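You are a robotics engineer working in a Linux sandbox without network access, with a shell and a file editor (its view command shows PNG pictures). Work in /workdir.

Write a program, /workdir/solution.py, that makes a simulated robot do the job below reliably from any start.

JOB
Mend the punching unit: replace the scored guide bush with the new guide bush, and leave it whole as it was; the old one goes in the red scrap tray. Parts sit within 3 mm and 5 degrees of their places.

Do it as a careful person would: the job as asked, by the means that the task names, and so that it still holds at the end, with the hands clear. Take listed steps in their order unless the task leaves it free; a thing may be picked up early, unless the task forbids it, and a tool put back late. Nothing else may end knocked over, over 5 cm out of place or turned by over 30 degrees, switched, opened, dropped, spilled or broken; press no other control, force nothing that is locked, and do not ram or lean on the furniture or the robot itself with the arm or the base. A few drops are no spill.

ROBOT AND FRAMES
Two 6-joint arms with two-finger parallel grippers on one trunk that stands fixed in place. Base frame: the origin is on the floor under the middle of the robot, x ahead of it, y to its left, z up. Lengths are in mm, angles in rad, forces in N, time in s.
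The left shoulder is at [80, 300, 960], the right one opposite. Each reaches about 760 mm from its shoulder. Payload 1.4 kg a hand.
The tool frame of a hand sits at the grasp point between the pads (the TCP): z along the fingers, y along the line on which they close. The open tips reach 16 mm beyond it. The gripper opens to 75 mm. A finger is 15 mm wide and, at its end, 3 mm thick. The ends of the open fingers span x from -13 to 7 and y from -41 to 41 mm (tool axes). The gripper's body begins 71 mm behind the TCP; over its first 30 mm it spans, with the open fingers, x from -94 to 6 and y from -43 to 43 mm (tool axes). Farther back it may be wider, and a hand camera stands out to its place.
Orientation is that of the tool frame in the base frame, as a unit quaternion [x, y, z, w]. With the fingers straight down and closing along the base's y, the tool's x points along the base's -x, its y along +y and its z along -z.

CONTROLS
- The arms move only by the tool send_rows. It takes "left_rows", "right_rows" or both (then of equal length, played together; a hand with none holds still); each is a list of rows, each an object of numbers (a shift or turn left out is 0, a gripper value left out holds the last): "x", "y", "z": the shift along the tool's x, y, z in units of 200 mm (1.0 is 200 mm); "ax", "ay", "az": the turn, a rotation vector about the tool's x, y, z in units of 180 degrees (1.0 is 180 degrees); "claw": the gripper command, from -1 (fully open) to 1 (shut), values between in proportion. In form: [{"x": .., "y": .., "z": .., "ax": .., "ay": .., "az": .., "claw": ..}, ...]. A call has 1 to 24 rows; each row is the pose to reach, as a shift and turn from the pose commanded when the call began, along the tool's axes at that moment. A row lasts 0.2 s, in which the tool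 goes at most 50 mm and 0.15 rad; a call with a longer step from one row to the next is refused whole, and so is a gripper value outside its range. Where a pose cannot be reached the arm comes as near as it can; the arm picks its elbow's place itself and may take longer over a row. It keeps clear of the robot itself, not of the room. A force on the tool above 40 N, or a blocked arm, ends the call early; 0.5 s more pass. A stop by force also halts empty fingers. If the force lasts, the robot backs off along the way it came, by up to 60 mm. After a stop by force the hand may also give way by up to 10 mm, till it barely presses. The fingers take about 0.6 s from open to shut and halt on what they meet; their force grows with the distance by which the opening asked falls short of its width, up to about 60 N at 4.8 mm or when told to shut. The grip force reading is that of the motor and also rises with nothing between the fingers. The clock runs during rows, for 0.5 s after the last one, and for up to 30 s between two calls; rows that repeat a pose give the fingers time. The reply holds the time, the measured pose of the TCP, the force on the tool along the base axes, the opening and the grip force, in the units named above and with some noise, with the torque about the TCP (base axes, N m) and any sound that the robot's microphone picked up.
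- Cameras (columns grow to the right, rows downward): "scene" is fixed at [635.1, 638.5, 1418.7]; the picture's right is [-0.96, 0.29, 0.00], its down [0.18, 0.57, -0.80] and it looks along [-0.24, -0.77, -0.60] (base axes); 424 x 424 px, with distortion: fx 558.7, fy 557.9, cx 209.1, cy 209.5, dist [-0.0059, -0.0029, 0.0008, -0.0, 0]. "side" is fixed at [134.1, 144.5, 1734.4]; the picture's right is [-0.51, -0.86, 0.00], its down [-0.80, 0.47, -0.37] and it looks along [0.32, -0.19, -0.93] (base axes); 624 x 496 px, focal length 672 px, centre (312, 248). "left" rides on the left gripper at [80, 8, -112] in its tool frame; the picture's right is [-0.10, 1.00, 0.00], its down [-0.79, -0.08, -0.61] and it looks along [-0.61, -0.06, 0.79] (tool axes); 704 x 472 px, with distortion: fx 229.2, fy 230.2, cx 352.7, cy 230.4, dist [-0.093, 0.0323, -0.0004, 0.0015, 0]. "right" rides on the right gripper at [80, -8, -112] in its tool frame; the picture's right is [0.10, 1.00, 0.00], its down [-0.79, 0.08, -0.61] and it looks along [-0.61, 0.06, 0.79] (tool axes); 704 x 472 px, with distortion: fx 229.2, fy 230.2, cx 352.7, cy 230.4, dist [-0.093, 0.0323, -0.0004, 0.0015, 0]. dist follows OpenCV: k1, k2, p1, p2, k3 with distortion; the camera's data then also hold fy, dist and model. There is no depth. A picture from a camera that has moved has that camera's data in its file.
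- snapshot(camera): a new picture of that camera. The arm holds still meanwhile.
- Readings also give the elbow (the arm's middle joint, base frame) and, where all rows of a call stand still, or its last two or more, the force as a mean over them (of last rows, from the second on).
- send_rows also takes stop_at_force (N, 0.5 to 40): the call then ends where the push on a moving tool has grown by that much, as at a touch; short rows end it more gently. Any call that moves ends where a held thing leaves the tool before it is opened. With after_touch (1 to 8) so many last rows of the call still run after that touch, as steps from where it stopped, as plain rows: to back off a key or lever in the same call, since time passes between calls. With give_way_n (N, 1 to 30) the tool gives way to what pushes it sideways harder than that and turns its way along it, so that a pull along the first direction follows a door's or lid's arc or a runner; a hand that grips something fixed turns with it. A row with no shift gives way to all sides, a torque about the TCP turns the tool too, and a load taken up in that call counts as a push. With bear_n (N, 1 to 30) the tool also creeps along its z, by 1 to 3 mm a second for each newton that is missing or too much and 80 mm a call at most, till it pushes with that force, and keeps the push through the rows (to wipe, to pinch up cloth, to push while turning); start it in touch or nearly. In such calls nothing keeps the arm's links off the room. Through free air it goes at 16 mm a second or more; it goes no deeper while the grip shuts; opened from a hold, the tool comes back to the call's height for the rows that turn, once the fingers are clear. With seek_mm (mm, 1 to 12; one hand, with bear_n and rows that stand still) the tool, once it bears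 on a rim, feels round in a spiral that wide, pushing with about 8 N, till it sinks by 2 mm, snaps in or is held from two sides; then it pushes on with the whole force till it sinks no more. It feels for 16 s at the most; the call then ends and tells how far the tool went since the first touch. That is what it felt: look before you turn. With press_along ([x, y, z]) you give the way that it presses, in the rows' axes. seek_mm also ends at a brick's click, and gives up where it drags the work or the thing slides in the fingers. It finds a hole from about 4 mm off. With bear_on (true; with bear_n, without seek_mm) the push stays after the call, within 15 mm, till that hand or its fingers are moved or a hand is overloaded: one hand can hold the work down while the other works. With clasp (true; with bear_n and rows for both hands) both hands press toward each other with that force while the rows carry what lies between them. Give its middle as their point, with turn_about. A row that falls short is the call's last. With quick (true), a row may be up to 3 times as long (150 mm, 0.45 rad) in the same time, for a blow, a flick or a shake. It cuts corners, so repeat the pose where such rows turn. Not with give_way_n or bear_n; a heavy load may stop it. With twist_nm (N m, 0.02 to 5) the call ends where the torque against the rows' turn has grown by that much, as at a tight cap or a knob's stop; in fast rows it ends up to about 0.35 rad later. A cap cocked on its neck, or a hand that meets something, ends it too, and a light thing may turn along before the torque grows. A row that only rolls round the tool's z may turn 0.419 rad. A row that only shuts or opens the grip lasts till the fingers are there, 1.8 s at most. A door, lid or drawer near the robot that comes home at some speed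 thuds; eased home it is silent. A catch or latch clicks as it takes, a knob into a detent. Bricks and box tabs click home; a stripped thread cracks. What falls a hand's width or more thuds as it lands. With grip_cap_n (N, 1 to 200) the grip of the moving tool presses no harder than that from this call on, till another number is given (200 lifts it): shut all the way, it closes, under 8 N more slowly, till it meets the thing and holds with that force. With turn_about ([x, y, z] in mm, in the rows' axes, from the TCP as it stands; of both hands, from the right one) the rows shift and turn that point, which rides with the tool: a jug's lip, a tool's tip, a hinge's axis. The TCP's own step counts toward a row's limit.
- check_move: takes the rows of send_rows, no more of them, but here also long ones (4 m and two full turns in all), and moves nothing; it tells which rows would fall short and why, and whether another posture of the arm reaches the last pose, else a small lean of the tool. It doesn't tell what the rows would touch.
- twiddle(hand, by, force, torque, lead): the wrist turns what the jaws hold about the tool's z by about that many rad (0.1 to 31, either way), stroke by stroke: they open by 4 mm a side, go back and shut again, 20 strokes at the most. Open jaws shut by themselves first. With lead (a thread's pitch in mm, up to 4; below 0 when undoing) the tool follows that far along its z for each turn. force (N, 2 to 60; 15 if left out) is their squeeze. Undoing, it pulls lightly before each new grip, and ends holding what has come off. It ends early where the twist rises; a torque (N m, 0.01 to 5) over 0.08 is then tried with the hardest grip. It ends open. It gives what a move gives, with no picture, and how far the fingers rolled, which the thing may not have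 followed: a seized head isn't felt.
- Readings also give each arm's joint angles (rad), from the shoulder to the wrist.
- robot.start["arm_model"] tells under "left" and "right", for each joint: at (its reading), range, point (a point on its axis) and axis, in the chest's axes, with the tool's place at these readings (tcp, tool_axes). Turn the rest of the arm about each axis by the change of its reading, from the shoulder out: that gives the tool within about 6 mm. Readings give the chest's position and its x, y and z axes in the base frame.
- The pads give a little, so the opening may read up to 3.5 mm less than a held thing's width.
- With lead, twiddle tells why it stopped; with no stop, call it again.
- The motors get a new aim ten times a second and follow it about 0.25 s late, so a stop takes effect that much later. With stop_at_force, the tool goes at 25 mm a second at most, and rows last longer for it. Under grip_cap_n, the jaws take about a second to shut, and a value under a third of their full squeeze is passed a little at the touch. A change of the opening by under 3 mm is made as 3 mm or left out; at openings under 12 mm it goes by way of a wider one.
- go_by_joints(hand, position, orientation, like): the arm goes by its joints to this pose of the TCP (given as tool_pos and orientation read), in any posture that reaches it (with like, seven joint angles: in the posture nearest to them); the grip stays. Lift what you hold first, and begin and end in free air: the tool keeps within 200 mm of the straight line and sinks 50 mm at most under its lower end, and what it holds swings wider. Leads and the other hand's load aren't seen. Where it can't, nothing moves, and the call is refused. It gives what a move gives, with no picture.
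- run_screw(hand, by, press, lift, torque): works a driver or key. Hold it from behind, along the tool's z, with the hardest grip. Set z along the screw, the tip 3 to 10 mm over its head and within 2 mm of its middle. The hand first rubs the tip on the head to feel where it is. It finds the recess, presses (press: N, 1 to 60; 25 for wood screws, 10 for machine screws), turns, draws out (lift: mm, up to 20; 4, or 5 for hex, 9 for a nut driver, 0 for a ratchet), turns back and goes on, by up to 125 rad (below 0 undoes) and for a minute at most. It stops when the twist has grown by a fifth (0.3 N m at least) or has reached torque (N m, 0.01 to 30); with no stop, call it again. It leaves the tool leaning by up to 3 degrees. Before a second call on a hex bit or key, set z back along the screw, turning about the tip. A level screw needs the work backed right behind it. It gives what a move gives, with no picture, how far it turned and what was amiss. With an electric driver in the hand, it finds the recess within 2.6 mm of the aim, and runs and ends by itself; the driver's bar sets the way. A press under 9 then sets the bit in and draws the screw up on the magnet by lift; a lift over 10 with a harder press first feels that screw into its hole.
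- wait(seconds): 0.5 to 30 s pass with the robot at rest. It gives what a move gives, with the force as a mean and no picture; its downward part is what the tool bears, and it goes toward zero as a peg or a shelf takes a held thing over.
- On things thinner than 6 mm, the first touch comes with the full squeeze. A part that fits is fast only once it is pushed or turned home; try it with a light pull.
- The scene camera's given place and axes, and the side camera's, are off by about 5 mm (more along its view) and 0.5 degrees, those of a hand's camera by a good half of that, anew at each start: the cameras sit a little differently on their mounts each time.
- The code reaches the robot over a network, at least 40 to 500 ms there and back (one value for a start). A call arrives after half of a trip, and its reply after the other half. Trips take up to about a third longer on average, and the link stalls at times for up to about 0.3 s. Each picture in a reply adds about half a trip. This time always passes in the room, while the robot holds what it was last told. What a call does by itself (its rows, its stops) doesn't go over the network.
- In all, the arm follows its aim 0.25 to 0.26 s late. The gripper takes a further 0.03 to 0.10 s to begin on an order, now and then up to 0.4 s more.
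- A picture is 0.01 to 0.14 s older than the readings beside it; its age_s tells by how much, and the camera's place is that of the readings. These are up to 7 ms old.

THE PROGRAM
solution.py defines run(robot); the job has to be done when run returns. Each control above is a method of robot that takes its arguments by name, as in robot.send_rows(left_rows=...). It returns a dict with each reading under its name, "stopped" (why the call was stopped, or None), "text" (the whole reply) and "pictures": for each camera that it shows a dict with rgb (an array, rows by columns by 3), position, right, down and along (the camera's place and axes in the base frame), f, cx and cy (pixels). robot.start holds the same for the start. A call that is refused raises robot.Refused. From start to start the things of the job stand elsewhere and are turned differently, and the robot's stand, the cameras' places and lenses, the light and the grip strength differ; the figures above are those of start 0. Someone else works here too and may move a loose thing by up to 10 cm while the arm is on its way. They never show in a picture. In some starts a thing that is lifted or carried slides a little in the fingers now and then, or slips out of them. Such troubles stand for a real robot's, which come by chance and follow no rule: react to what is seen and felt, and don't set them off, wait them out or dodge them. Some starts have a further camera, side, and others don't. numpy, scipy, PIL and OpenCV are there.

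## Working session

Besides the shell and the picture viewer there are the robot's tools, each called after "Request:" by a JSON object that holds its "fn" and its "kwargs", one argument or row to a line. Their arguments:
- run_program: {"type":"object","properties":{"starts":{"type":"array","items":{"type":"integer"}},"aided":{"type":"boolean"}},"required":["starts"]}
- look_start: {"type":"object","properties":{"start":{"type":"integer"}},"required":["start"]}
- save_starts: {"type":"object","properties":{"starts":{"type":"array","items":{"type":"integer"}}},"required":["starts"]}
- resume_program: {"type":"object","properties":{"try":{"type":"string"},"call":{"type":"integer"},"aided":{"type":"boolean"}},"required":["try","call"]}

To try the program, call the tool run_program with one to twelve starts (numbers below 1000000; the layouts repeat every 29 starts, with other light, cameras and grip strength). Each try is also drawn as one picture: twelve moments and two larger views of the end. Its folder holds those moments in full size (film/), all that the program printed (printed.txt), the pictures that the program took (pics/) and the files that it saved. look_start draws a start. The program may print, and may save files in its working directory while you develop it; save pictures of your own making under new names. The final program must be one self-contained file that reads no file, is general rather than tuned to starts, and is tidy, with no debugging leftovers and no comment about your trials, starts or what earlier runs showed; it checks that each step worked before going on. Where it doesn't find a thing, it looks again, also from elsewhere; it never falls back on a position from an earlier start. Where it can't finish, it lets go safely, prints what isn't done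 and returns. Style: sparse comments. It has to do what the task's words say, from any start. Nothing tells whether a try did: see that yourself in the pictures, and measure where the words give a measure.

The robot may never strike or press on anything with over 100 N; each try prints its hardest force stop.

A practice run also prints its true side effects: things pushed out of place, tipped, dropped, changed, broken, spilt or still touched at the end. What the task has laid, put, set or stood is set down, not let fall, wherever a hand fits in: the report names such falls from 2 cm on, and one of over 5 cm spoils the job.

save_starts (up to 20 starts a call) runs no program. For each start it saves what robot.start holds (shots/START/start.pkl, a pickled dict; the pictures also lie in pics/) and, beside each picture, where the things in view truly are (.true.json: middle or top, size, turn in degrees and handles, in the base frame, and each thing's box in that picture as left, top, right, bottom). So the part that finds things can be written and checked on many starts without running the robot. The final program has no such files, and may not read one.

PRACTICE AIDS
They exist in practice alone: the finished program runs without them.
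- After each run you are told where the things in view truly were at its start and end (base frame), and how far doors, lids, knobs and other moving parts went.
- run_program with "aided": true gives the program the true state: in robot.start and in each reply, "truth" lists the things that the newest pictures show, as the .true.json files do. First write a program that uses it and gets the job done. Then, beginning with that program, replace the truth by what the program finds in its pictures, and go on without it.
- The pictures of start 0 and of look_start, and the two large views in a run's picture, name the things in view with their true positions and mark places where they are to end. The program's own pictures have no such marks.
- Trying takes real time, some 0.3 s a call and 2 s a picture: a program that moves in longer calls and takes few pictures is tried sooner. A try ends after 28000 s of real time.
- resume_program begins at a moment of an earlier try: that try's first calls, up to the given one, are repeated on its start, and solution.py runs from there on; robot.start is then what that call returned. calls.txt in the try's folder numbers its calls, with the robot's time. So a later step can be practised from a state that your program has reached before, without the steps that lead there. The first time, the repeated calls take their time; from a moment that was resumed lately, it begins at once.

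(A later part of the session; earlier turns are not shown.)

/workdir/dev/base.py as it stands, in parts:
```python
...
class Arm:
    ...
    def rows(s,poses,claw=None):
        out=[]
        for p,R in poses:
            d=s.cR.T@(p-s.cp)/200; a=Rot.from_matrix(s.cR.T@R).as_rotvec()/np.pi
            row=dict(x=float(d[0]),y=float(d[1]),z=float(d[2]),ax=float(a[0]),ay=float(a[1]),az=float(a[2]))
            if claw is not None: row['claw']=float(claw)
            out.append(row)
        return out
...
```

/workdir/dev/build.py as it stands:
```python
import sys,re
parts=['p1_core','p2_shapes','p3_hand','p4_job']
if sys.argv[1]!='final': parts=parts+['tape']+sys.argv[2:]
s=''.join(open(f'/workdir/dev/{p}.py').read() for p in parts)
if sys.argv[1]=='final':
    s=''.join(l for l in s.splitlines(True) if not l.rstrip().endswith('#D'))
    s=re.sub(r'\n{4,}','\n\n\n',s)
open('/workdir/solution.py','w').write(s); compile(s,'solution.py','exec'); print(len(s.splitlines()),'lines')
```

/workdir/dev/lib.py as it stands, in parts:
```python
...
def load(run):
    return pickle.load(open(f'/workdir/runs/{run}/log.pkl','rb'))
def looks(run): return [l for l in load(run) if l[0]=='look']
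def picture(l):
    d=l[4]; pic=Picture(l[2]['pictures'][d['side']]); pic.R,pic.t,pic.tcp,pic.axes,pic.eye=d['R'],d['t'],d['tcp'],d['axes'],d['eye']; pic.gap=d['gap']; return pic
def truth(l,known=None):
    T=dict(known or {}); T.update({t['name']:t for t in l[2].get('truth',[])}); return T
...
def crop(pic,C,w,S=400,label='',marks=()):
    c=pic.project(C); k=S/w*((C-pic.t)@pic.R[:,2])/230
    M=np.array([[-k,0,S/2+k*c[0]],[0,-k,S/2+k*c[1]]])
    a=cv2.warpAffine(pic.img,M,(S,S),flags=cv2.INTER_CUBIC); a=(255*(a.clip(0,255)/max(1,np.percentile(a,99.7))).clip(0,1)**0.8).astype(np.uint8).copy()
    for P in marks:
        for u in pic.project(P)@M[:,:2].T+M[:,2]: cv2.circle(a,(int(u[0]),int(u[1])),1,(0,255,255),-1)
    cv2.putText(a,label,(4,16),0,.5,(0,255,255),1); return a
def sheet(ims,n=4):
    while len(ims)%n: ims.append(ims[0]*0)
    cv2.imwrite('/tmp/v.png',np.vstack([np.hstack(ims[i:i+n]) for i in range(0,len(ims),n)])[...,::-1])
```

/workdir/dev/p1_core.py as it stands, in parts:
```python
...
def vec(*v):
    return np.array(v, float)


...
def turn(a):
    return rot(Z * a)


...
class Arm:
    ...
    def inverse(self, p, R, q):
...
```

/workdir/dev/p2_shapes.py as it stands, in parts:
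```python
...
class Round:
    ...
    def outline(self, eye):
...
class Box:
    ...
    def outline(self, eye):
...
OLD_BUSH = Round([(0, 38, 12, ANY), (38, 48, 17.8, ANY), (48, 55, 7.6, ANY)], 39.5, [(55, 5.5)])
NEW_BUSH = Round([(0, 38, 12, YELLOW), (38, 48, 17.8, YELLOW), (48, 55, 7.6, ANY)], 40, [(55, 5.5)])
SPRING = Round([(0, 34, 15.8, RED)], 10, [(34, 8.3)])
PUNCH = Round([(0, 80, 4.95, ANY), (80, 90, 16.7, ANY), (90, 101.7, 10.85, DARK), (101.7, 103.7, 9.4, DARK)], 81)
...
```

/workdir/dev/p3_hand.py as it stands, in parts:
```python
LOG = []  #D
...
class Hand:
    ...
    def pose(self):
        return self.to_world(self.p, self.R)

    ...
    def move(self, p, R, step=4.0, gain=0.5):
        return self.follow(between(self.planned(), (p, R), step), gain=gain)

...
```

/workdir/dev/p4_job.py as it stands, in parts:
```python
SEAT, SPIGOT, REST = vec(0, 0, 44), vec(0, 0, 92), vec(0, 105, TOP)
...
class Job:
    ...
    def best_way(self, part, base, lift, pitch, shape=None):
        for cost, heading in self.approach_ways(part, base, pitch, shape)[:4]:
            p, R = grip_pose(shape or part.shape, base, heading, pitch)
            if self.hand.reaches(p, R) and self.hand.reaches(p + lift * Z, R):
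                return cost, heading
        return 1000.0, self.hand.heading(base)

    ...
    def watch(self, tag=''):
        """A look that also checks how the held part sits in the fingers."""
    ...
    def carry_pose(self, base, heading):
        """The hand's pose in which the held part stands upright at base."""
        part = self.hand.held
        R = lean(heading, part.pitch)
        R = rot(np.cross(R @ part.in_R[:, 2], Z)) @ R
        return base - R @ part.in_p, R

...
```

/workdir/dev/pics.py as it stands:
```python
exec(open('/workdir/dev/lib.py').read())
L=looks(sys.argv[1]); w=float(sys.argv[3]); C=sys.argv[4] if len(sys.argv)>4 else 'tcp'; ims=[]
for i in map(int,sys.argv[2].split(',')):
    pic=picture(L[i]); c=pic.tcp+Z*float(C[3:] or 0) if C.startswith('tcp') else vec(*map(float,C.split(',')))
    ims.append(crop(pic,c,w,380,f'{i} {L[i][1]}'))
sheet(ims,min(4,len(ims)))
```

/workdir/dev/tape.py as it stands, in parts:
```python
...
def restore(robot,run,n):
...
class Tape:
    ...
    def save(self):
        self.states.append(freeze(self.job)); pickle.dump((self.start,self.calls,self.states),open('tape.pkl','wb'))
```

```bash
cd /workdir && cat > dev/peck.py <<'E'
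exec(open('/workdir/dev/lib.py').read())
def f(v): return ' '.join(f'{x:4.1f}' for x in np.ravel(v))
row=[];rows=[]
for l in load(sys.argv[1]):
    if l[0]=='tip': row.append(l[2])
    if l[0]=='look': last=l
    if l[0]=='peck':
        r=np.array(row[-7:]); rows.append(r); row=[]
        print('r',f(r[:,0]),'| t',f(r[:,1]),'| at mouth',f(l[2]+r[3:5,:2].mean(0)),'end',f(l[3]),'lift',l[4],'T',[t['tilt'] for t in last[2]['truth'] if t['name']=='spring collar'])
print(np.mean(rows,0).T,np.std(rows,0).T)
E
python3 dev/peck.py 014_start0
```

```text
r  0.6  0.2  0.7 -0.6 -0.3 -0.4  1.2 | t  0.4  0.5  0.8  0.4  0.4  0.6  0.4 | at mouth -0.4  2.0 end  1.1  2.6 97.4 lift 0.5 T [1]
r  1.1  0.8 -0.4  0.4 -0.4  0.4  2.8 | t  0.7  0.6 -0.2 -0.6 -0.6 -0.3 -0.4 | at mouth -1.4  1.0 end  1.2  2.7 97.0 lift 1.0 T [1]
r -0.3 -0.7 -0.4 -0.7  1.3  1.5  1.6 | t -0.5 -0.8 -0.2 -0.1 -0.4 -0.1 -0.0 | at mouth -0.5 -0.8 end  0.1 -1.1 95.5 lift 0.0 T [1]
r  2.4  1.1 -0.3 -0.9 -1.7 -1.2 -0.6 | t -0.5  1.0  0.3  0.3  0.2  0.4  0.4 | at mouth  0.0 -0.3 end  0.0 -1.0 93.4 lift 0.5 T [1]
r  0.7  0.6 -0.4 -0.4  1.3  0.7 -0.1 | t -0.6 -0.6  0.1 -0.1  0.3  0.2  0.5 | at mouth  0.6 -2.0 end -0.2 -1.2 88.5 lift 0.5 T [1]
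r  1.0 -0.3 -1.2 -1.3 -0.0  1.2  1.5 | t  0.8  0.0 -1.0 -0.9 -0.1 -0.2  0.4 | at mouth  0.4 -0.5 end  2.4  0.1 95.5 lift 1.5 T [1]
r  1.0  0.4  0.8  0.2  0.5  0.3  3.6 | t -0.4  0.2  0.6  0.8  0.5  0.8  0.4 | at mouth -0.3  1.6 end  2.4  1.3 96.6 lift 2.0 T [1]
r  1.4 -1.1 -1.2 -0.8  1.9  2.4  3.2 | t  0.1  0.2  1.2  0.5 -1.5 -1.3 -1.5 | at mouth -0.2 -0.9 end  1.8 -1.6 97.5 lift 0.0 T [1]
r  2.3 -0.7  0.4 -0.2  0.3  0.4  2.2 | t -1.2 -0.9 -0.0 -0.3  0.1  0.2 -0.5 | at mouth -1.4 -0.7 end  0.7 -2.1 93.5 lift 4.5 T [1]
r  0.2 -0.1 -1.1 -1.1 -1.0  1.1  2.6 | t  0.0 -0.3  0.4  0.3  0.1 -0.7 -0.1 | at mouth -2.2 -1.0 end  1.0 -1.2 98.8 lift 0.0 T [1]
r  4.2 -3.9 -2.4 -1.6 -1.6 -0.9  4.1 | t  0.1  0.1  1.1  0.5  1.2  0.6  1.3 | at mouth -0.6 -0.2 end  4.3 -0.1 97.4 lift 0.5 T [1]
r  1.4 -0.1 -0.2 -0.0  0.5  0.4  0.7 | t -0.9 -0.1 -0.2 -0.5  0.1  0.1  0.0 | at mouth  0.2  1.5 end -0.3  2.0 90.6 lift 0.0 T [1]
r  3.2 -1.3 -1.1 -0.9  0.1 -1.0 -0.5 | t -0.8 -0.9  0.9  0.2  0.3  0.2  0.3 | at mouth  1.4  0.9 end  1.1  1.5 94.1 lift 0.0 T [1]
r  2.1  0.3 -0.3  1.0  0.2  0.1  3.5 | t  0.7  1.0  0.1  0.3 -0.4 -0.7 -1.3 | at mouth  0.8 -1.1 end  2.8 -2.1 94.9 lift 3.0 T [1]
r -0.3 -1.1  0.3  0.0 -0.4  0.9 -0.3 | t -1.8  0.2  0.7  1.0  0.6  0.5  0.7 | at mouth -1.6  2.5 end -2.3  2.6 91.2 lift 6.5 T [1]
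r -1.4 -0.4 -0.3  0.1  0.1  0.1  2.0 | t  1.6  0.5  0.1 -0.4 -0.5 -0.4 -0.6 | at mouth  0.2 -2.2 end  1.7 -1.6 95.6 lift 2.0 T [1]
r  1.4  0.2 -0.4 -0.0 -0.0  0.5 -0.6 | t -0.5 -0.3 -1.7 -0.8  0.5  0.5  0.7 | at mouth  0.5  0.8 end -0.2  1.3 90.7 lift 0.5 T [1]
r -0.9 -0.8  0.4  1.4  0.4  0.9  1.5 | t  0.4  0.6  0.1  0.0  0.3  0.1  0.6 | at mouth  1.4  1.6 end  1.7  2.2 91.0 lift 7.0 T [0]
r  3.1 -0.1 -1.3 -0.6  0.5 -0.9  3.9 | t -0.0  0.3  1.4  1.0  0.6  0.7 -0.3 | at mouth -1.9  0.7 end  1.7  0.1 95.8 lift 2.5 T [1]
r  2.7 -1.4 -1.1 -1.1 -1.2 -0.9  1.4 | t -0.2 -0.6 -0.6 -0.4 -0.3 -0.1 -0.6 | at mouth -1.3 -2.3 end  0.8 -3.5 94.8 lift 2.0 T [1]
r  1.0  0.9 -0.1 -1.4 -1.4  0.8  2.0 | t -1.4 -1.4  0.2 -0.2  1.2  1.2  1.5 | at mouth -0.8  1.7 end  2.2  2.7 94.3 lift 3.5 T [1]
r  0.1 -1.1 -0.3 -0.9 -0.4  1.6  4.0 | t  2.0  1.8  0.3 -0.3 -0.2 -0.3 -1.4 | at mouth -0.3 -1.4 end  4.3 -2.1 93.7 lift 4.5 T [1]
r -0.0  0.0  0.9 -0.2 -0.2 -0.2 -0.3 | t  0.7  0.2 -1.0 -0.7 -0.9  0.5  0.5 | at mouth  1.2 -1.0 end  0.4  0.1 92.9 lift 0.0 T [1]
r  1.3  0.4 -1.1 -0.5 -0.1  0.2  0.2 | t -0.5 -0.3 -0.9 -0.6 -0.6  0.2  0.3 | at mouth -0.3  0.2 end -0.1  1.0 93.3 lift 0.0 T [1]
r -0.4 -0.5  0.2  0.0  1.8  1.2  5.0 | t  0.6  0.5  0.1  0.2  0.7  0.3  0.1 | at mouth -0.5  1.5 end  3.3  1.6 96.1 lift 2.0 T [1]
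r  2.1 -2.3 -1.1 -0.8 -0.8 -0.7  0.3 | t  0.2  0.4 -0.6 -0.3 -0.5 -0.7  0.8 | at mouth -0.1  0.5 end  0.1  1.6 89.7 lift 0.0 T [1]
r  1.4 -1.4 -1.6  1.0  2.2  1.7  1.6 | t  0.7 -0.5 -0.1 -0.2 -0.4 -0.3 -0.5 | at mouth  0.4  0.7 end  0.2  1.1 94.8 lift 0.0 T [1]
r  1.6  0.1  1.3  1.0  0.9  1.2  2.3 | t -0.4 -0.4 -0.2 -0.2  0.6  0.7  0.3 | at mouth -0.3 -1.7 end  0.6 -2.2 94.3 lift 3.5 T [1]
r  2.1 -1.8 -1.8 -1.2 -1.4  0.3  2.5 | t -2.3 -1.0 -0.4 -0.2  0.3  0.1  0.4 | at mouth  0.1  1.3 end  3.4  1.8 95.9 lift 2.0 T [1]
r  0.5 -0.5 -0.4  0.2 -0.3 -0.3 -0.7 | t -0.0  0.0  1.2  0.9  1.0  0.8  0.9 | at mouth  1.5  0.6 end  0.4  0.7 90.6 lift 0.0 T [1]
[[ 1.2 -0.5 -0.5 -0.3  0.   0.4  1.7]
 [-0.1 -0.   0.1 -0.   0.1  0.1  0.1]
 [ 0.2 -0.8 -0.4  0.3  0.7  1.1  2.2]] [[1.3 1.  0.8 0.8 1.  0.9 1.6]
 [0.9 0.7 0.7 0.5 0.6 0.5 0.7]
 [1.7 2.1 1.3 1.2 1.4 1.4 2.4]]
```

```bash
cd /workdir
cat > dev/x3.py <<'E'
CALL,MOUTH=134,82


def run(robot):
    robot=Tape(robot); job=restore(robot,'010_start0',CALL)
    for h in job.hands:
        h.q=h.goal=h.arm.inverse(h.p,h.R,h.q)[0]; h.aim=h.arm.inverse(h.aim_p,h.aim_R,h.q)[0]; h.lead=np.zeros(6); h.trim=h.aim-h.q
    try: go(job)
    finally: pickle.dump(LOG,open('log.pkl','wb')); robot.save()
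def go(job):
    hand=job.hand; part=hand.held
    h=job.best_way(part,SEAT if MOUTH==82 else SPIGOT,30,part.pitch)[1]; T=turn(h)
    def to(off,z,gain=.5):
        z+=MOUTH; hand.move(*job.carry_pose(T@vec(*off,z),h),gain=gain); p,R=hand.pose(); tip=T.T@(p+R@part.in_p)
        LOG.append(('tip',str(z),(tip-vec(*off,z)).round(1)))
    off=(0,0)
    to(off,20); to(off,15); job.watch('a'); to(off,12)
    rng=np.random.default_rng(1)
    for k in range(20):
        off=rng.uniform(-1,1,2)*(1.6,1.6)
        to(off,8,.25); to(off,6); job.watch('b'); to(off,4); to(off,2); to(off,0,0); to(off,-2,0); to(off,-7,0)
        pic=job.watch('c'); LOG.append(('peck',str(k),off,T.T@part.p,0))
        to(off,12,.25)
E
sed -i "s/if t\['name'\]=='spring collar'/if t['name']==(sys.argv[2] if len(sys.argv)>2 else 'spring collar')/" dev/peck.py; python3 dev/build.py dev x3
```

```text
1100 lines
```

Request:
{"fn": "resume_program", "kwargs": {
  "try": "010_start0",
  "call": 134,
  "aided": true
}}

```text
start 0: the program ran to its end; ended at 455 s after 204 calls; force stops 0; side effects: pu bush is still touched; picture: runs/015_start0/film.png
truly, at the start (base frame, mm): guide bush middle [415.0, -159.0, 767.0], turned -17.0 degrees; stripper spring middle [483.0, -122.0, 849.0], turned -90.0 degrees; spring collar middle [483.0, -122.0, 871.0], turned -90.0 degrees; headed punch middle [483.0, -122.0, 838.0], turned -90.0 degrees; scored guide bush middle [483.0, -122.0, 811.0], turned -90.0 degrees; red scrap tray top [473.0, 100.0, 744.0], turned -90.0 degrees; blue plug gauge middle [425.0, 297.0, 773.0], turned -90.0 degrees; green plug gauge middle [449.0, 253.0, 773.0], turned -90.0 degrees; white plug gauge middle [473.0, 297.0, 773.0], turned -90.0 degrees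; tool block middle [463.0, -215.0, 755.0], turned -90.0 degrees; red plug gauge middle [497.0, 253.0, 773.0], turned -90.0 degrees; gauge block middle [473.0, 275.0, 751.0], turned -90.0 degrees; yellow plug gauge middle [521.0, 297.0, 773.0], turned -90.0 degrees; punching unit frame middle [483.0, -66.0, 781.0], turned -90.0 degrees; stamped bracket middle [417.0, 470.0, 751.0], turned -90.0 degrees; scrap tray middle [473.0, 100.0, 754.0], turned -90.0 degrees
truly, at the end (base frame, mm): guide bush middle [484.0, -124.0, 859.0], turned -21.0 degrees; stripper spring middle [483.0, -21.0, 839.0], turned -81.0 degrees; spring collar middle [501.0, -213.0, 775.0], turned -101.0 degrees; headed punch middle [495.0, -213.0, 821.0], turned -100.0 degrees; scored guide bush middle [449.0, 88.0, 771.0], turned -60.0 degrees; red scrap tray top [473.0, 100.0, 744.0], turned -90.0 degrees; punching unit frame middle [483.0, -66.0, 781.0], turned -90.0 degrees; tool block middle [463.0, -215.0, 755.0], turned -90.0 degrees; leaflet middle [678.0, -166.0, 873.0], turned -92.0 degrees; scrap tray middle [473.0, 100.0, 754.0], turned -90.0 degrees; blue plug gauge middle [425.0, 297.0, 773.0], turned -90.0 degrees; green plug gauge middle [449.0, 253.0, 773.0], turned -90.0 degrees; white plug gauge middle [473.0, 297.0, 773.0], turned -90.0 degrees; red plug gauge middle [497.0, 253.0, 773.0], turned -90.0 degrees; gauge block middle [473.0, 275.0, 751.0], turned -90.0 degrees; yellow plug gauge middle [521.0, 297.0, 773.0], turned -90.0 degrees
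```

```bash
cd /workdir && python3 dev/peck.py 015_start0 'guide bush' | cut -d'|' -f3; python3 dev/show.py 015_start0 0 6 | grep -v tip; sed -i 's/CALL,MOUTH=134,82/CALL,MOUTH=169,99/' dev/x3.py; python3 dev/build.py dev x3
```

```text
 at mouth -0.9  2.1 end -0.3  2.2 81.5 lift 0 T [0]
 at mouth -0.8  1.3 end -0.6  2.3 81.4 lift 0 T [0]
 at mouth -1.4  0.1 end  0.7 -0.6 81.3 lift 0 T [1]
 at mouth  0.9 -0.4 end  1.8 -0.9 81.4 lift 0 T [0]
 at mouth  0.5 -1.3 end  0.3 -1.9 81.3 lift 0 T [0]
 at mouth -0.8  0.8 end  2.0  1.0 81.3 lift 0 T [1]
 at mouth -0.9  1.1 end  0.3  1.0 79.4 lift 0 T [0]
 at mouth -0.4 -0.7 end  1.1 -0.8 81.1 lift 0 T [1]
 at mouth -1.5  0.1 end -0.4 -0.9 81.0 lift 0 T [1]
 at mouth -1.7 -0.8 end -1.0 -0.7 79.1 lift 0 T [1]
 at mouth -1.0 -0.8 end -0.7 -0.9 79.2 lift 0 T [0]
 at mouth  1.1  2.7 end  2.4  2.9 81.3 lift 0 T [1]
 at mouth -1.1  1.0 end -0.5  0.7 79.1 lift 0 T [0]
 at mouth  0.1 -0.7 end  1.4 -1.1 81.0 lift 0 T [1]
 at mouth -0.5  1.1 end  1.2  1.6 81.0 lift 0 T [1]
 at mouth -1.5 -1.4 end -2.1 -1.6 79.1 lift 0 T [0]
 at mouth -1.7  1.5 end -2.0  1.4 81.3 lift 0 T [0]
 at mouth  1.1  1.7 end  1.0  1.5 83.4 lift 0 T [1]
 at mouth -0.8 -0.4 end -0.9 -0.7 81.2 lift 0 T [1]
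 at mouth -0.5 -2.2 end -0.6 -2.2 81.1 lift 0 T [0]
[[ 1.9  0.3 -0.3 -0.6 -0.3  0.1  0.5]
 [-0.2 -0.1 -0.   0.2  0.1 -0.1 -0. ]
 [ 1.5 -0.3 -0.5 -0.4  0.3  1.6  5.2]] [[2.4 1.3 1.  1.  1.  1.3 1.3]
 [0.5 0.4 0.6 0.5 0.5 0.6 0.6]
 [2.5 1.8 1.6 1.2 0.8 0.9 1. ]]
0 c3 a 0.93/227 tcp(-0.8 -1.4 150.1) g34.6 part(-1.2 -1.8 93.1) tilt(0.3 0.2) err(-2.1 -1.2 -0.4) T0 held 0.78 161 (5.1 2.5 -1.5) (1.1 -2.3 0.0)
1 c7 b 0.94/229 tcp(0.3 2.2 148.8) g34.6 part(0.4 2.1 91.8) tilt(-0.3 -0.0) err(-1.7 -1.4 -0.7) T1 held 0.8 165 (5.1 2.5 -1.3) (1.2 -2.4 0.0)
2 c13 c 0.97/232 tcp(-1.0 2.2 138.5) g34.6 part(-1.1 1.9 81.5) tilt(-0.1 0.1) err(-2.1 -1.5 -1.0) T0 held 0.81 145 (3.8 1.9 -1.0) (0.7 -1.2 0.0)
   peck 0 [0.  1.4] [-0.3  2.2 81.5] 0
3 c17 b 0.95/229 tcp(-1.9 2.0 142.0) g34.6 part(-2.3 1.6 85.0) tilt(0.2 0.2) err(-2.2 -1.8 -0.5) T0 held 0.86 178 (4.3 2.3 -1.1) (1.1 -1.7 0.0)
4 c23 c 0.97/233 tcp(-1.3 2.2 138.4) g34.6 part(-1.4 1.9 81.4) tilt(-0.0 0.1) err(-1.4 -1.5 -1.1) T0 held 0.82 146 (3.7 1.7 -0.9) (0.6 -1.2 0.0)
   peck 1 [-1.1  1.4] [-0.6  2.3 81.4] 0
5 c27 b 0.94/227 tcp(-0.1 0.6 144.0) g34.6 part(-0.3 0.3 87.0) tilt(0.0 0.2) err(-2.3 -1.2 -0.5) T0 held 0.81 166 (5.0 2.6 -1.3) (1.3 -2.3 0.0)
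1100 lines
```

Request:
{"fn": "resume_program", "kwargs": {
  "try": "010_start0",
  "call": 169,
  "aided": true
}}

```text
start 0: the program ran to its end; ended at 515 s after 204 calls; force stops 0; side effects: pu spring is still touched; picture: runs/016_start0/film.png
truly, at the start (base frame, mm): guide bush middle [415.0, -159.0, 767.0], turned -17.0 degrees; stripper spring middle [483.0, -122.0, 849.0], turned -90.0 degrees; spring collar middle [483.0, -122.0, 871.0], turned -90.0 degrees; headed punch middle [483.0, -122.0, 838.0], turned -90.0 degrees; scored guide bush middle [483.0, -122.0, 811.0], turned -90.0 degrees; red scrap tray top [473.0, 100.0, 744.0], turned -90.0 degrees; blue plug gauge middle [425.0, 297.0, 773.0], turned -90.0 degrees; green plug gauge middle [449.0, 253.0, 773.0], turned -90.0 degrees; white plug gauge middle [473.0, 297.0, 773.0], turned -90.0 degrees; tool block middle [463.0, -215.0, 755.0], turned -90.0 degrees; red plug gauge middle [497.0, 253.0, 773.0], turned -90.0 degrees; gauge block middle [473.0, 275.0, 751.0], turned -90.0 degrees; yellow plug gauge middle [521.0, 297.0, 773.0], turned -90.0 degrees; punching unit frame middle [483.0, -66.0, 781.0], turned -90.0 degrees; stamped bracket middle [417.0, 470.0, 751.0], turned -90.0 degrees; scrap tray middle [473.0, 100.0, 754.0], turned -90.0 degrees
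truly, at the end (base frame, mm): guide bush middle [483.0, -122.0, 822.0], turned -36.0 degrees; stripper spring middle [483.0, -122.0, 864.0], turned -88.0 degrees; spring collar middle [501.0, -213.0, 775.0], turned -101.0 degrees; headed punch middle [495.0, -213.0, 821.0], turned -100.0 degrees; scored guide bush middle [449.0, 88.0, 771.0], turned -60.0 degrees; red scrap tray top [473.0, 100.0, 744.0], turned -90.0 degrees; punching unit frame middle [483.0, -66.0, 781.0], turned -90.0 degrees; tool block middle [463.0, -215.0, 755.0], turned -90.0 degrees; leaflet middle [678.0, -166.0, 873.0], turned -92.0 degrees; scrap tray middle [473.0, 100.0, 754.0], turned -90.0 degrees; blue plug gauge middle [425.0, 297.0, 773.0], turned -90.0 degrees; green plug gauge middle [449.0, 253.0, 773.0], turned -90.0 degrees; white plug gauge middle [473.0, 297.0, 773.0], turned -90.0 degrees; red plug gauge middle [497.0, 253.0, 773.0], turned -90.0 degrees; gauge block middle [473.0, 275.0, 751.0], turned -90.0 degrees; yellow plug gauge middle [521.0, 297.0, 773.0], turned -90.0 degrees
```

```bash
cd /workdir && python3 dev/peck.py 016_start0 'stripper spring' | cut -d'|' -f3; python3 dev/show.py 016_start0 0 6 | grep -v tip
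```

```text
 at mouth -1.3  1.5 end  2.5  1.6 99.4 lift 0 T [0]
 at mouth -0.9  1.3 end -0.1  2.6 99.2 lift 0 T [0]
 at mouth -0.7  0.5 end -0.6  0.6 99.1 lift 0 T [1]
 at mouth -0.4 -0.4 end  0.5 -2.2 99.1 lift 0 T [1]
 at mouth -1.3 -1.2 end  1.6 -1.2 99.1 lift 0 T [1]
 at mouth  0.7 -0.2 end  0.9 -0.5 99.3 lift 0 T [0]
 at mouth -0.1  0.9 end -0.1  1.4 99.1 lift 0 T [0]
 at mouth -1.2  0.2 end -1.5 -0.1 94.9 lift 0 T [1]
 at mouth -1.7  0.1 end -1.7 -0.1 95.2 lift 0 T [1]
 at mouth -1.7 -0.2 end -1.7 -0.1 95.1 lift 0 T [0]
 at mouth -1.5  0.0 end -1.2 -0.4 96.8 lift 0 T [0]
 at mouth -1.5  0.1 end -0.9  0.0 96.6 lift 0 T [1]
 at mouth -0.7  0.7 end -0.8  0.1 96.5 lift 0 T [1]
 at mouth -0.8 -0.5 end -0.8  0.1 96.7 lift 0 T [1]
 at mouth -0.7  1.6 end -0.6  0.2 96.5 lift 0 T [1]
 at mouth -0.2 -0.5 end -0.6  0.1 97.0 lift 0 T [1]
 at mouth -0.5  0.7 end -0.6  0.1 97.1 lift 0 T [0]
 at mouth -0.6  0.4 end -0.7  0.2 96.8 lift 0 T [1]
 at mouth -0.5  0.5 end -0.7  0.2 96.7 lift 0 T [1]
 at mouth -0.3  0.1 end -0.7  0.2 96.8 lift 0 T [0]
[[ 0.4 -0.2 -0.7 -0.7 -0.7 -0.4 -0.1]
 [-0.1 -0.2  0.1  0.1  0.2  0.1  0.1]
 [ 0.4 -0.6 -0.4  0.3  0.3  1.1  4.9]] [[1.5 1.1 1.  0.9 0.8 1.  1.1]
 [0.7 0.8 0.9 0.7 0.6 0.7 0.6]
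 [2.4 1.8 1.7 1.3 1.2 1.4 1.6]]
0 c3 a 0.98/258 tcp(-1.8 -1.2 141.2) g30.4 part(1.4 0.0 113.3) tilt(-0.4 -0.1) err(-0.7 0.5 0.3) T0 held 0.92 106 (1.4 0.9 -1.2) (0.5 -1.5 0.0)
1 c7 b 0.97/251 tcp(-4.7 -2.1 130.0) g30.4 part(-1.8 -0.9 102.1) tilt(0.3 0.0) err(-0.7 0.6 0.1) T1 held 0.9 105 (2.0 1.4 -1.6) (0.7 -1.8 -0.0)
2 c13 c 0.98/254 tcp(-1.5 1.1 127.3) g30.4 part(1.7 2.4 99.4) tilt(-0.4 -0.2) err(-0.4 -0.1 0.4) T0 held 0.86 101 (1.9 1.3 -1.5) (0.6 -1.6 0.0)
   peck 0 [0.  1.4] [ 2.5  1.6 99.4] 0
3 c17 b 0.98/254 tcp(-3.7 1.4 134.6) g30.4 part(-0.6 2.6 106.7) tilt(-0.2 -0.0) err(-0.7 0.1 0.7) T0 held 0.86 101 (2.3 1.6 -1.7) (0.8 -1.8 0.0)
4 c23 c 0.98/253 tcp(-4.3 1.0 127.1) g30.4 part(-1.1 2.3 99.2) tilt(-0.3 -0.1) err(-0.2 -0.2 0.2) T0 held 0.86 100 (3.8 2.3 -2.5) (1.0 -2.4 0.0)
   peck 1 [-1.1  1.4] [-0.1  2.6 99.2] 0
5 c27 b 0.97/250 tcp(-5.0 0.4 131.3) g30.4 part(-2.0 1.5 103.4) tilt(0.0 0.2) err(-1.0 0.1 0.4) T1 held 0.85 100 (1.7 1.2 -1.5) (0.6 -1.6 0.0)
```

```bash
cd /workdir && cat > /tmp/t.py <<'E'
exec(open('/workdir/dev/lib.py').read())
for run,a,b in (('016_start0',12,26),('010_start0',45,66)):
  for i,l in list(enumerate(looks(run)))[a:b]:
    T=truth(l); d=l[4]
    print(i,l[1],d['held'],d['things'][d['held']][1] if d['held'] else '',[(n[:7],T[n]['centre'],T[n]['tilt']) for n in ('guide bush','stripper spring') if n in T],l[3]['right_ft_force'][2])
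E
python3 /tmp/t.py; python3 dev/pics.py 016_start0 14,15,16,21 110 tcp-25
```

```text
12 c spring [ 1.  -0.1 99.3] [('guide b', [483.0, -122.0, 811.0], 0), ('strippe', [484.0, -122.0, 856.0], 0)] 6.8
13 b spring [ -1.1   0.8 103.3] [('guide b', [483.0, -122.0, 811.0], 0), ('strippe', [483.0, -121.0, 860.0], 1)] -1.0
14 c spring [-0.6  1.2 99.1] [('guide b', [483.0, -122.0, 811.0], 0), ('strippe', [483.0, -121.0, 856.0], 0)] 4.4
15 b spring [ -1.9   0.1 103. ] [('guide b', [483.0, -122.0, 811.0], 0), ('strippe', [482.0, -122.0, 860.0], 1)] -0.3
16 c spring [-1.3 -0.7 94.9] [('guide b', [483.0, -122.0, 811.0], 0), ('strippe', [482.0, -122.0, 852.0], 1)] 2.7
17 b spring [-1.6 -0.9 98.2] [('guide b', [483.0, -122.0, 815.0], 0), ('strippe', [482.0, -123.0, 855.0], 1)] -2.1
18 c spring [-1.5 -0.8 95.2] [('guide b', [483.0, -122.0, 812.0], 0), ('strippe', [482.0, -123.0, 852.0], 1)] -0.2
19 b spring [ -2.1  -1.  105.6] [('guide b', [483.0, -122.0, 822.0], 1), ('strippe', [482.0, -123.0, 862.0], 0)] -1.4
20 c spring [-1.5 -0.8 95.1] [('guide b', [483.0, -122.0, 811.0], 0), ('strippe', [482.0, -123.0, 852.0], 0)] 0.1
21 b spring [ -1.   -0.9 104.8] [('guide b', [483.0, -122.0, 819.0], 0), ('strippe', [483.0, -123.0, 861.0], 0)] -1.0
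22 c spring [-1.  -0.8 96.8] [('guide b', [483.0, -122.0, 811.0], 0), ('strippe', [483.0, -123.0, 854.0], 0)] 3.8
23 b spring [ -1.3  -1.3 104.3] [('guide b', [483.0, -122.0, 819.0], 0), ('strippe', [482.0, -123.0, 861.0], 1)] -1.4
24 c spring [-0.8 -0.3 96.6] [('guide b', [483.0, -122.0, 811.0], 0), ('strippe', [483.0, -122.0, 854.0], 1)] 1.6
25 b spring [ -0.8  -0.2 102.9] [('guide b', [483.0, -122.0, 818.0], 1), ('strippe', [483.0, -122.0, 860.0], 1)] -2.1
45 push new bush [ 0.4  0.8 43.4] [('guide b', [483.0, -122.0, 811.0], 0), ('strippe', [483.0, -21.0, 839.0], 0)] 9.0
46 hover None  [('guide b', [483.0, -122.0, 811.0], 0), ('strippe', [483.0, -21.0, 839.0], 0)] -1.8
47 align None  [('guide b', [483.0, -122.0, 811.0], 0), ('strippe', [483.0, -21.0, 839.0], 0)] -1.5
48 align None  [('guide b', [483.0, -122.0, 811.0], 0), ('strippe', [483.0, -21.0, 839.0], 0)] -1.2
49 around None  [('guide b', [483.0, -122.0, 811.0], 0), ('strippe', [483.0, -21.0, 839.0], 0)] -0.3
50 gripped None  [('guide b', [483.0, -122.0, 811.0], 0), ('strippe', [483.0, -21.0, 839.0], 0)] 0.9
51 lift spring [ -1.6  99.9 108.8] [('guide b', [483.0, -122.0, 811.0], 0), ('strippe', [483.0, -21.0, 866.0], 1)] -2.9
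52 over spring [ -2.8   0.9 115.1] [('guide b', [483.0, -122.0, 811.0], 0), ('strippe', [482.0, -121.0, 872.0], 1)] -1.2
53 hold spring [  0.4  -1.3 109.9] [('guide b', [483.0, -122.0, 811.0], 0), ('strippe', [484.0, -123.0, 867.0], 0)] -1.5
54 hold spring [ -0.1   0.2 111.1] [('guide b', [483.0, -122.0, 811.0], 0), ('strippe', [484.0, -122.0, 868.0], 0)] -0.9
55 touch spring [ 2.2  1.2 98.9] [('guide b', [483.0, -122.0, 811.0], 0), ('strippe', [486.0, -121.0, 856.0], 1)] 5.9
56 sought spring [ 3.9  2.4 99.5] [('guide b', [483.0, -122.0, 811.0], 0), ('strippe', [486.0, -121.0, 857.0], 3)] 3.9
57 hover None  [('guide b', [483.0, -122.0, 811.0], 0), ('strippe', [484.0, -124.0, 850.0], 6)] 1.2
58 view None  [('guide b', [483.0, -122.0, 811.0], 0), ('strippe', [484.0, -124.0, 850.0], 6)] 0.0
59 view None  [('guide b', [483.0, -122.0, 811.0], 0), ('strippe', [484.0, -124.0, 850.0], 6)] 0.9
60 view None  [('guide b', [483.0, -122.0, 811.0], 0), ('strippe', [484.0, -124.0, 850.0], 6)] -0.1
61 view None  [('guide b', [483.0, -122.0, 811.0], 0), ('strippe', [484.0, -124.0, 850.0], 6)] 0.2
62 view None  [('guide b', [483.0, -122.0, 811.0], 0), ('strippe', [484.0, -124.0, 850.0], 6)] -2.2
63 hover None  [('guide b', [483.0, -122.0, 811.0], 0), ('strippe', [484.0, -124.0, 850.0], 6)] -0.2
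64 view None  [('guide b', [483.0, -122.0, 811.0], 0), ('strippe', [484.0, -124.0, 850.0], 6)] -0.4
65 view None  [('guide b', [483.0, -122.0, 811.0], 0), ('strippe', [484.0, -124.0, 850.0], 6)] 1.9
```

View /tmp/v.png

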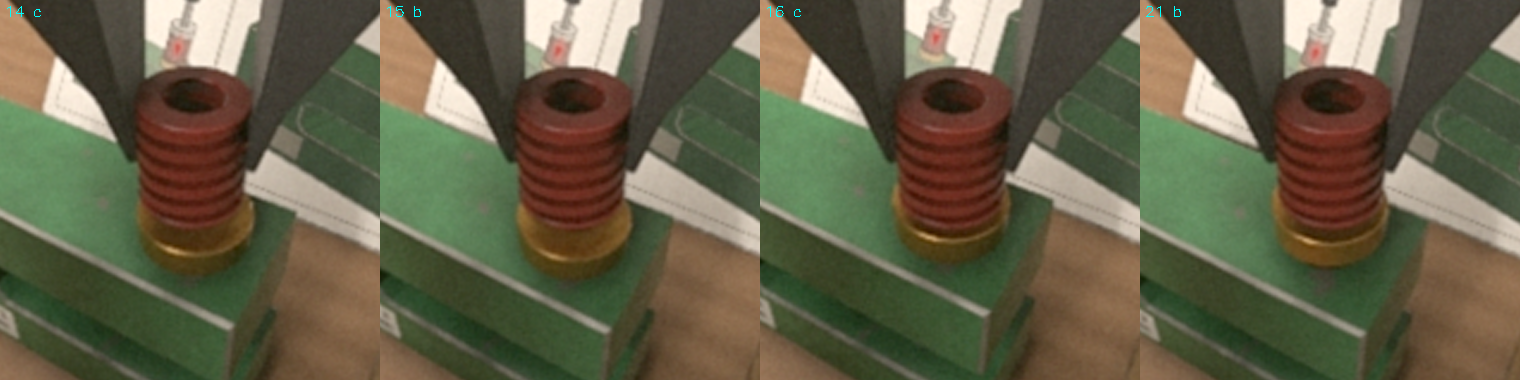

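```bash
cd /workdir && python3 dev/show.py 010_start0 16 56 | cut -c1-175; python3 dev/pics.py 010_start0 35,36,37,40 120 tcp-25
```

```text
16 c45 hover 0.98/258 tcp(1.4 -2.5 163.9) g52.5 
17 c48 align 0.98/247 tcp(-3.5 -0.1 129.8) g52.5 
18 c51 around 0.98/243 tcp(-1.8 0.8 118.6) g52.5 
19 c53 gripped 0.98/251 tcp(-1.3 0.2 118.5) g30.4 
20 c55 lift 0.98/256 tcp(-2.2 -0.4 134.8) g30.4 part(-1.7 -0.3 108.3) tilt(1.1 0.4) err(0.7 -0.7 0.3) T1 held 0.91 106 (1.1 1.0 -1.1) (0.6 -1.8 -0.0)
21 c58 over 0.98/230 tcp(-2.5 100.2 130.9) g30.4 part(-1.6 100.4 104.4) tilt(0.2 0.7) err(0.5 0.1 0.4) T1 held 0.96 112 (1.1 1.3 -1.2) (0.8 -1.7 0.0)
22 c61 down 0.99/226 tcp(0.4 101.7 108.7) g30.4 part(1.5 102.1 82.2) tilt(-0.5 0.1) err(0.4 0.6 0.2) T1 held 0.95 80 (0.6 0.5 -0.7) (0.3 -1.6 -0.0)
   plan scored bush (0.4 14.0 23.0)
23 c66 hover 0.98/230 tcp(-3.3 -0.2 128.5) g57.4 
24 c69 align 0.98/226 tcp(-1.8 -2.5 110.9) g57.4 
25 c72 around 0.98/225 tcp(-1.7 -2.3 101.0) g57.4 
26 c74 gripped 0.99/222 tcp(-1.8 -0.8 101.0) g35.0 
27 c79 pull 1.00/247 tcp(-2.7 -0.5 106.0) g34.6 part(-2.3 -0.9 49.1) tilt(1.6 0.7) err(-1.6 -0.1 -0.5) T2 held 0.79 123 (2.5 0.5 -0.2) (0.6 -2.9 0.0)
28 c84 pull 1.00/253 tcp(-3.8 -0.9 122.5) g34.3 part(-3.5 -1.0 65.5) tilt(1.6 0.4) err(-1.8 -0.3 -1.0) T3 held 0.7 111 (2.8 0.5 -0.0) (0.6 -2.9 -0.0)
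29 c89 pull 0.99/256 tcp(-3.9 -0.2 133.1) g34.3 part(-3.4 -0.5 76.1) tilt(1.5 0.4) err(-1.7 -0.8 -0.4) T3 held 0.75 128 (3.6 0.9 -0.6) (0.9 -3.4 0.0)
30 c93 pulled 0.88/196 tcp(-4.2 -4.0 141.3) g34.3 part(-4.3 -3.7 84.3) tilt(1.5 1.1) err(-0.6 -1.7 -1.2) T3 held 0.76 154 (2.7 2.9 -0.4) (3.0 -2.7 -0.0)
31 c96 over 0.97/112 tcp(-40.3 201.0 108.5) g34.3 part(-33.6 208.1 52.3) tilt(-5.5 -5.7) err(-1.2 -3.1 -0.4) T12 held 0.86 172 (3.8 4.9 0.3) (5.1 -3.9 0.1)|seek 0.74 0.61 129 
32 c101 down 0.78/90 tcp(-42.3 200.2 61.6) g34.3 part(-35.6 207.4 5.5) tilt(-5.5 -5.8) err(-1.2 -2.9 -0.3) T13 held 0.79 121 (3.1 3.4 0.7) (4.0 -3.8 -0.0)
   plan new bush (0.4 14.0 22.0)
33 c106 hover 0.97/176 tcp(-62.4 -31.6 96.9) g57.4 seek 0.72 0.79 184 (-68.1 -36.0 -0.1)
34 c110 align 0.98/91 tcp(-70.6 -38.9 68.1) g57.4 seek 0.72 0.75 177 (-68.4 -36.2 -0.1)
35 c112 align 0.96/90 tcp(-70.3 -37.2 68.8) g57.4 seek 0.76 0.81 192 (-68.3 -36.1 -0.1)
36 c115 around 1.00/67 tcp(-67.8 -36.1 57.5) g57.4 seek 0.74 0.73 174 (-68.3 -36.1 -0.2)
37 c117 gripped 1.00/83 tcp(-68.1 -35.9 57.0) g34.6 
38 c119 lift 1.00/106 tcp(-74.4 -38.8 82.0) g34.6 part(-76.2 -39.5 25.0) tilt(1.7 0.6) err(-0.4 -0.7 -0.5) T2 held 0.83 176 (2.9 1.6 -1.8) (0.7 -1.5 -0.0)
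39 c122 over 0.95/232 tcp(-2.1 -3.3 158.3) g34.6 part(-2.6 -3.4 101.3) tilt(0.3 -0.1) err(-0.5 -0.9 -0.2) T0 held 0.79 164 (3.4 1.8 -1.4) (1.0 -2.2 -0.0)
40 c126 hold 0.96/231 tcp(-2.5 1.3 146.1) g34.6 part(-3.1 0.9 89.1) tilt(0.4 0.3) err(-0.9 -1.5 -0.4) T1 held 0.83 172 (3.5 2.0 -1.6) (1.1 -2.1 -0.0)
41 c130 hold 0.95/232 tcp(1.0 0.0 151.2) g34.6 part(0.9 -0.2 94.2) tilt(-0.1 0.1) err(-0.1 -0.7 -0.3) T0 held 0.75 157 (3.5 1.9 -1.6) (1.0 -2.0 0.0)
42 c134 hold 0.93/228 tcp(0.9 0.3 150.3) g34.3 part(0.8 0.3 93.3) tilt(-0.1 -0.1) err(-0.2 -1.3 -0.2) T0 held 0.73 152 (3.7 1.9 -1.7) (1.0 -2.2 -0.0)
43 c136 touch 0.97/231 tcp(-0.4 -0.1 134.6) g34.3 part(-0.2 -0.1 77.6) tilt(-0.4 -0.2) err(-0.4 -0.6 0.1) T0 held 0.82 145 (2.9 1.3 -1.2) (0.6 -1.6 -0.0)
44 c140 push 0.94/211 tcp(0.1 -0.4 109.5) g34.3 part(0.4 -0.5 52.5) tilt(-0.4 -0.1) err(0.2 -1.0 -0.0) T1 held 0.86 135 (2.2 1.9 -1.9) (0.3 -0.4 -0.0)
45 c144 push 0.98/229 tcp(-0.3 0.5 100.4) g34.3 part(0.4 0.8 43.4) tilt(-0.9 -0.4) err(0.0 0.1 -0.1) T0 held 0.84 107 (0.8 0.1 -0.1) (-0.1 -0.0 -0.0)
   plan spring (0.8 18.0 33.8)
46 c149 hover 0.95/207 tcp(4.0 99.3 159.0) g53.5 seek 0.87 0.89 116 (-1.0 100.3 82.0)
47 c152 align 0.97/238 tcp(-5.2 99.8 119.2) g53.5 seek 0.9 0.88 114 (-1.2 100.1 82.0)
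48 c154 align 0.99/245 tcp(-4.3 97.7 120.4) g53.5 seek 0.89 0.88 115 (-1.2 100.0 82.0)
49 c157 around 0.99/237 tcp(-4.0 98.1 110.2) g53.5 seek 0.89 0.84 109 (-1.2 100.3 82.1)
50 c159 gripped 1.00/240 tcp(-3.8 98.4 109.9) g30.4 
51 c161 lift 0.97/233 tcp(-4.1 98.5 136.7) g30.4 part(-1.6 99.9 108.8) tilt(0.6 0.5) err(-1.5 -1.4 -0.2) T1 held 0.92 105 (1.4 1.2 -0.4) (0.8 -1.4 0.0)
52 c163 over 0.98/253 tcp(-5.2 -0.2 143.1) g30.4 part(-2.8 0.9 115.1) tilt(1.1 0.2) err(-1.4 -0.5 0.1) T1 held 0.91 104 (1.8 1.2 -0.6) (0.7 -1.6 -0.0)
53 c167 hold 0.98/256 tcp(-2.6 -2.6 137.8) g30.4 part(0.4 -1.3 109.9) tilt(-0.1 -0.2) err(-0.6 -0.9 -0.1) T0 held 0.96 109 (1.7 1.0 -0.5) (0.6 -1.6 -0.0)
54 c169 hold 0.97/251 tcp(-3.1 -1.1 139.0) g30.4 part(-0.1 0.2 111.1) tilt(-0.0 -0.2) err(-1.1 -0.3 0.1) T0 held 0.94 108 (1.9 1.3 -0.6) (0.7 -1.7 -0.0)
55 c172 touch 0.98/254 tcp(-1.3 -0.3 126.7) g30.4 part(2.2 1.2 98.9) tilt(-0.9 -0.6) err(-1.1 -0.5 -0.1) T1 held 0.85 97 (2.2 1.4 -0.8) (0.6 -1.5 -0.0)
```

View /tmp/v.png

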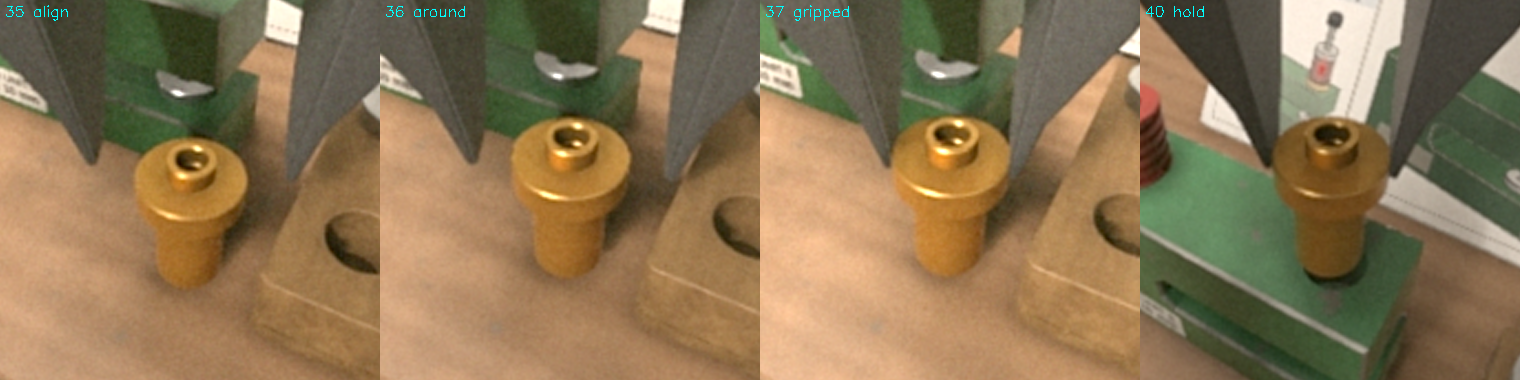

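```bash
cd /workdir && cat > dev/ov.py <<'E'
exec(open('/workdir/dev/lib.py').read())
SH={'punch':PUNCH,'spring':SPRING,'scored bush':OLD_BUSH,'new bush':NEW_BUSH}
ims=[]
for a in sys.argv[1:]:
    run,i,name,zc,w=a.split(',');name=[n for n in SH if n.startswith(name)][0]
    l=looks(run)[int(i)]; pic=picture(l); R,p=l[4]['things'][name]
    e=SH[name].outline(R.T@(pic.t-p))[:,:3]@R.T+p
    ims.append(crop(pic,p+R[:,2]*float(zc),float(w),500,i,[e[::2]]))
sheet(ims,min(3,len(ims)))
E
python3 dev/ov.py 010_start0,37,new,27,60 010_start0,39,new,27,60 010_start0,30,sco,27,60 010_start0,50,spr,17,55 010_start0,52,spr,17,55 010_start0,10,pun,10,40
```

```text
(no output)
```

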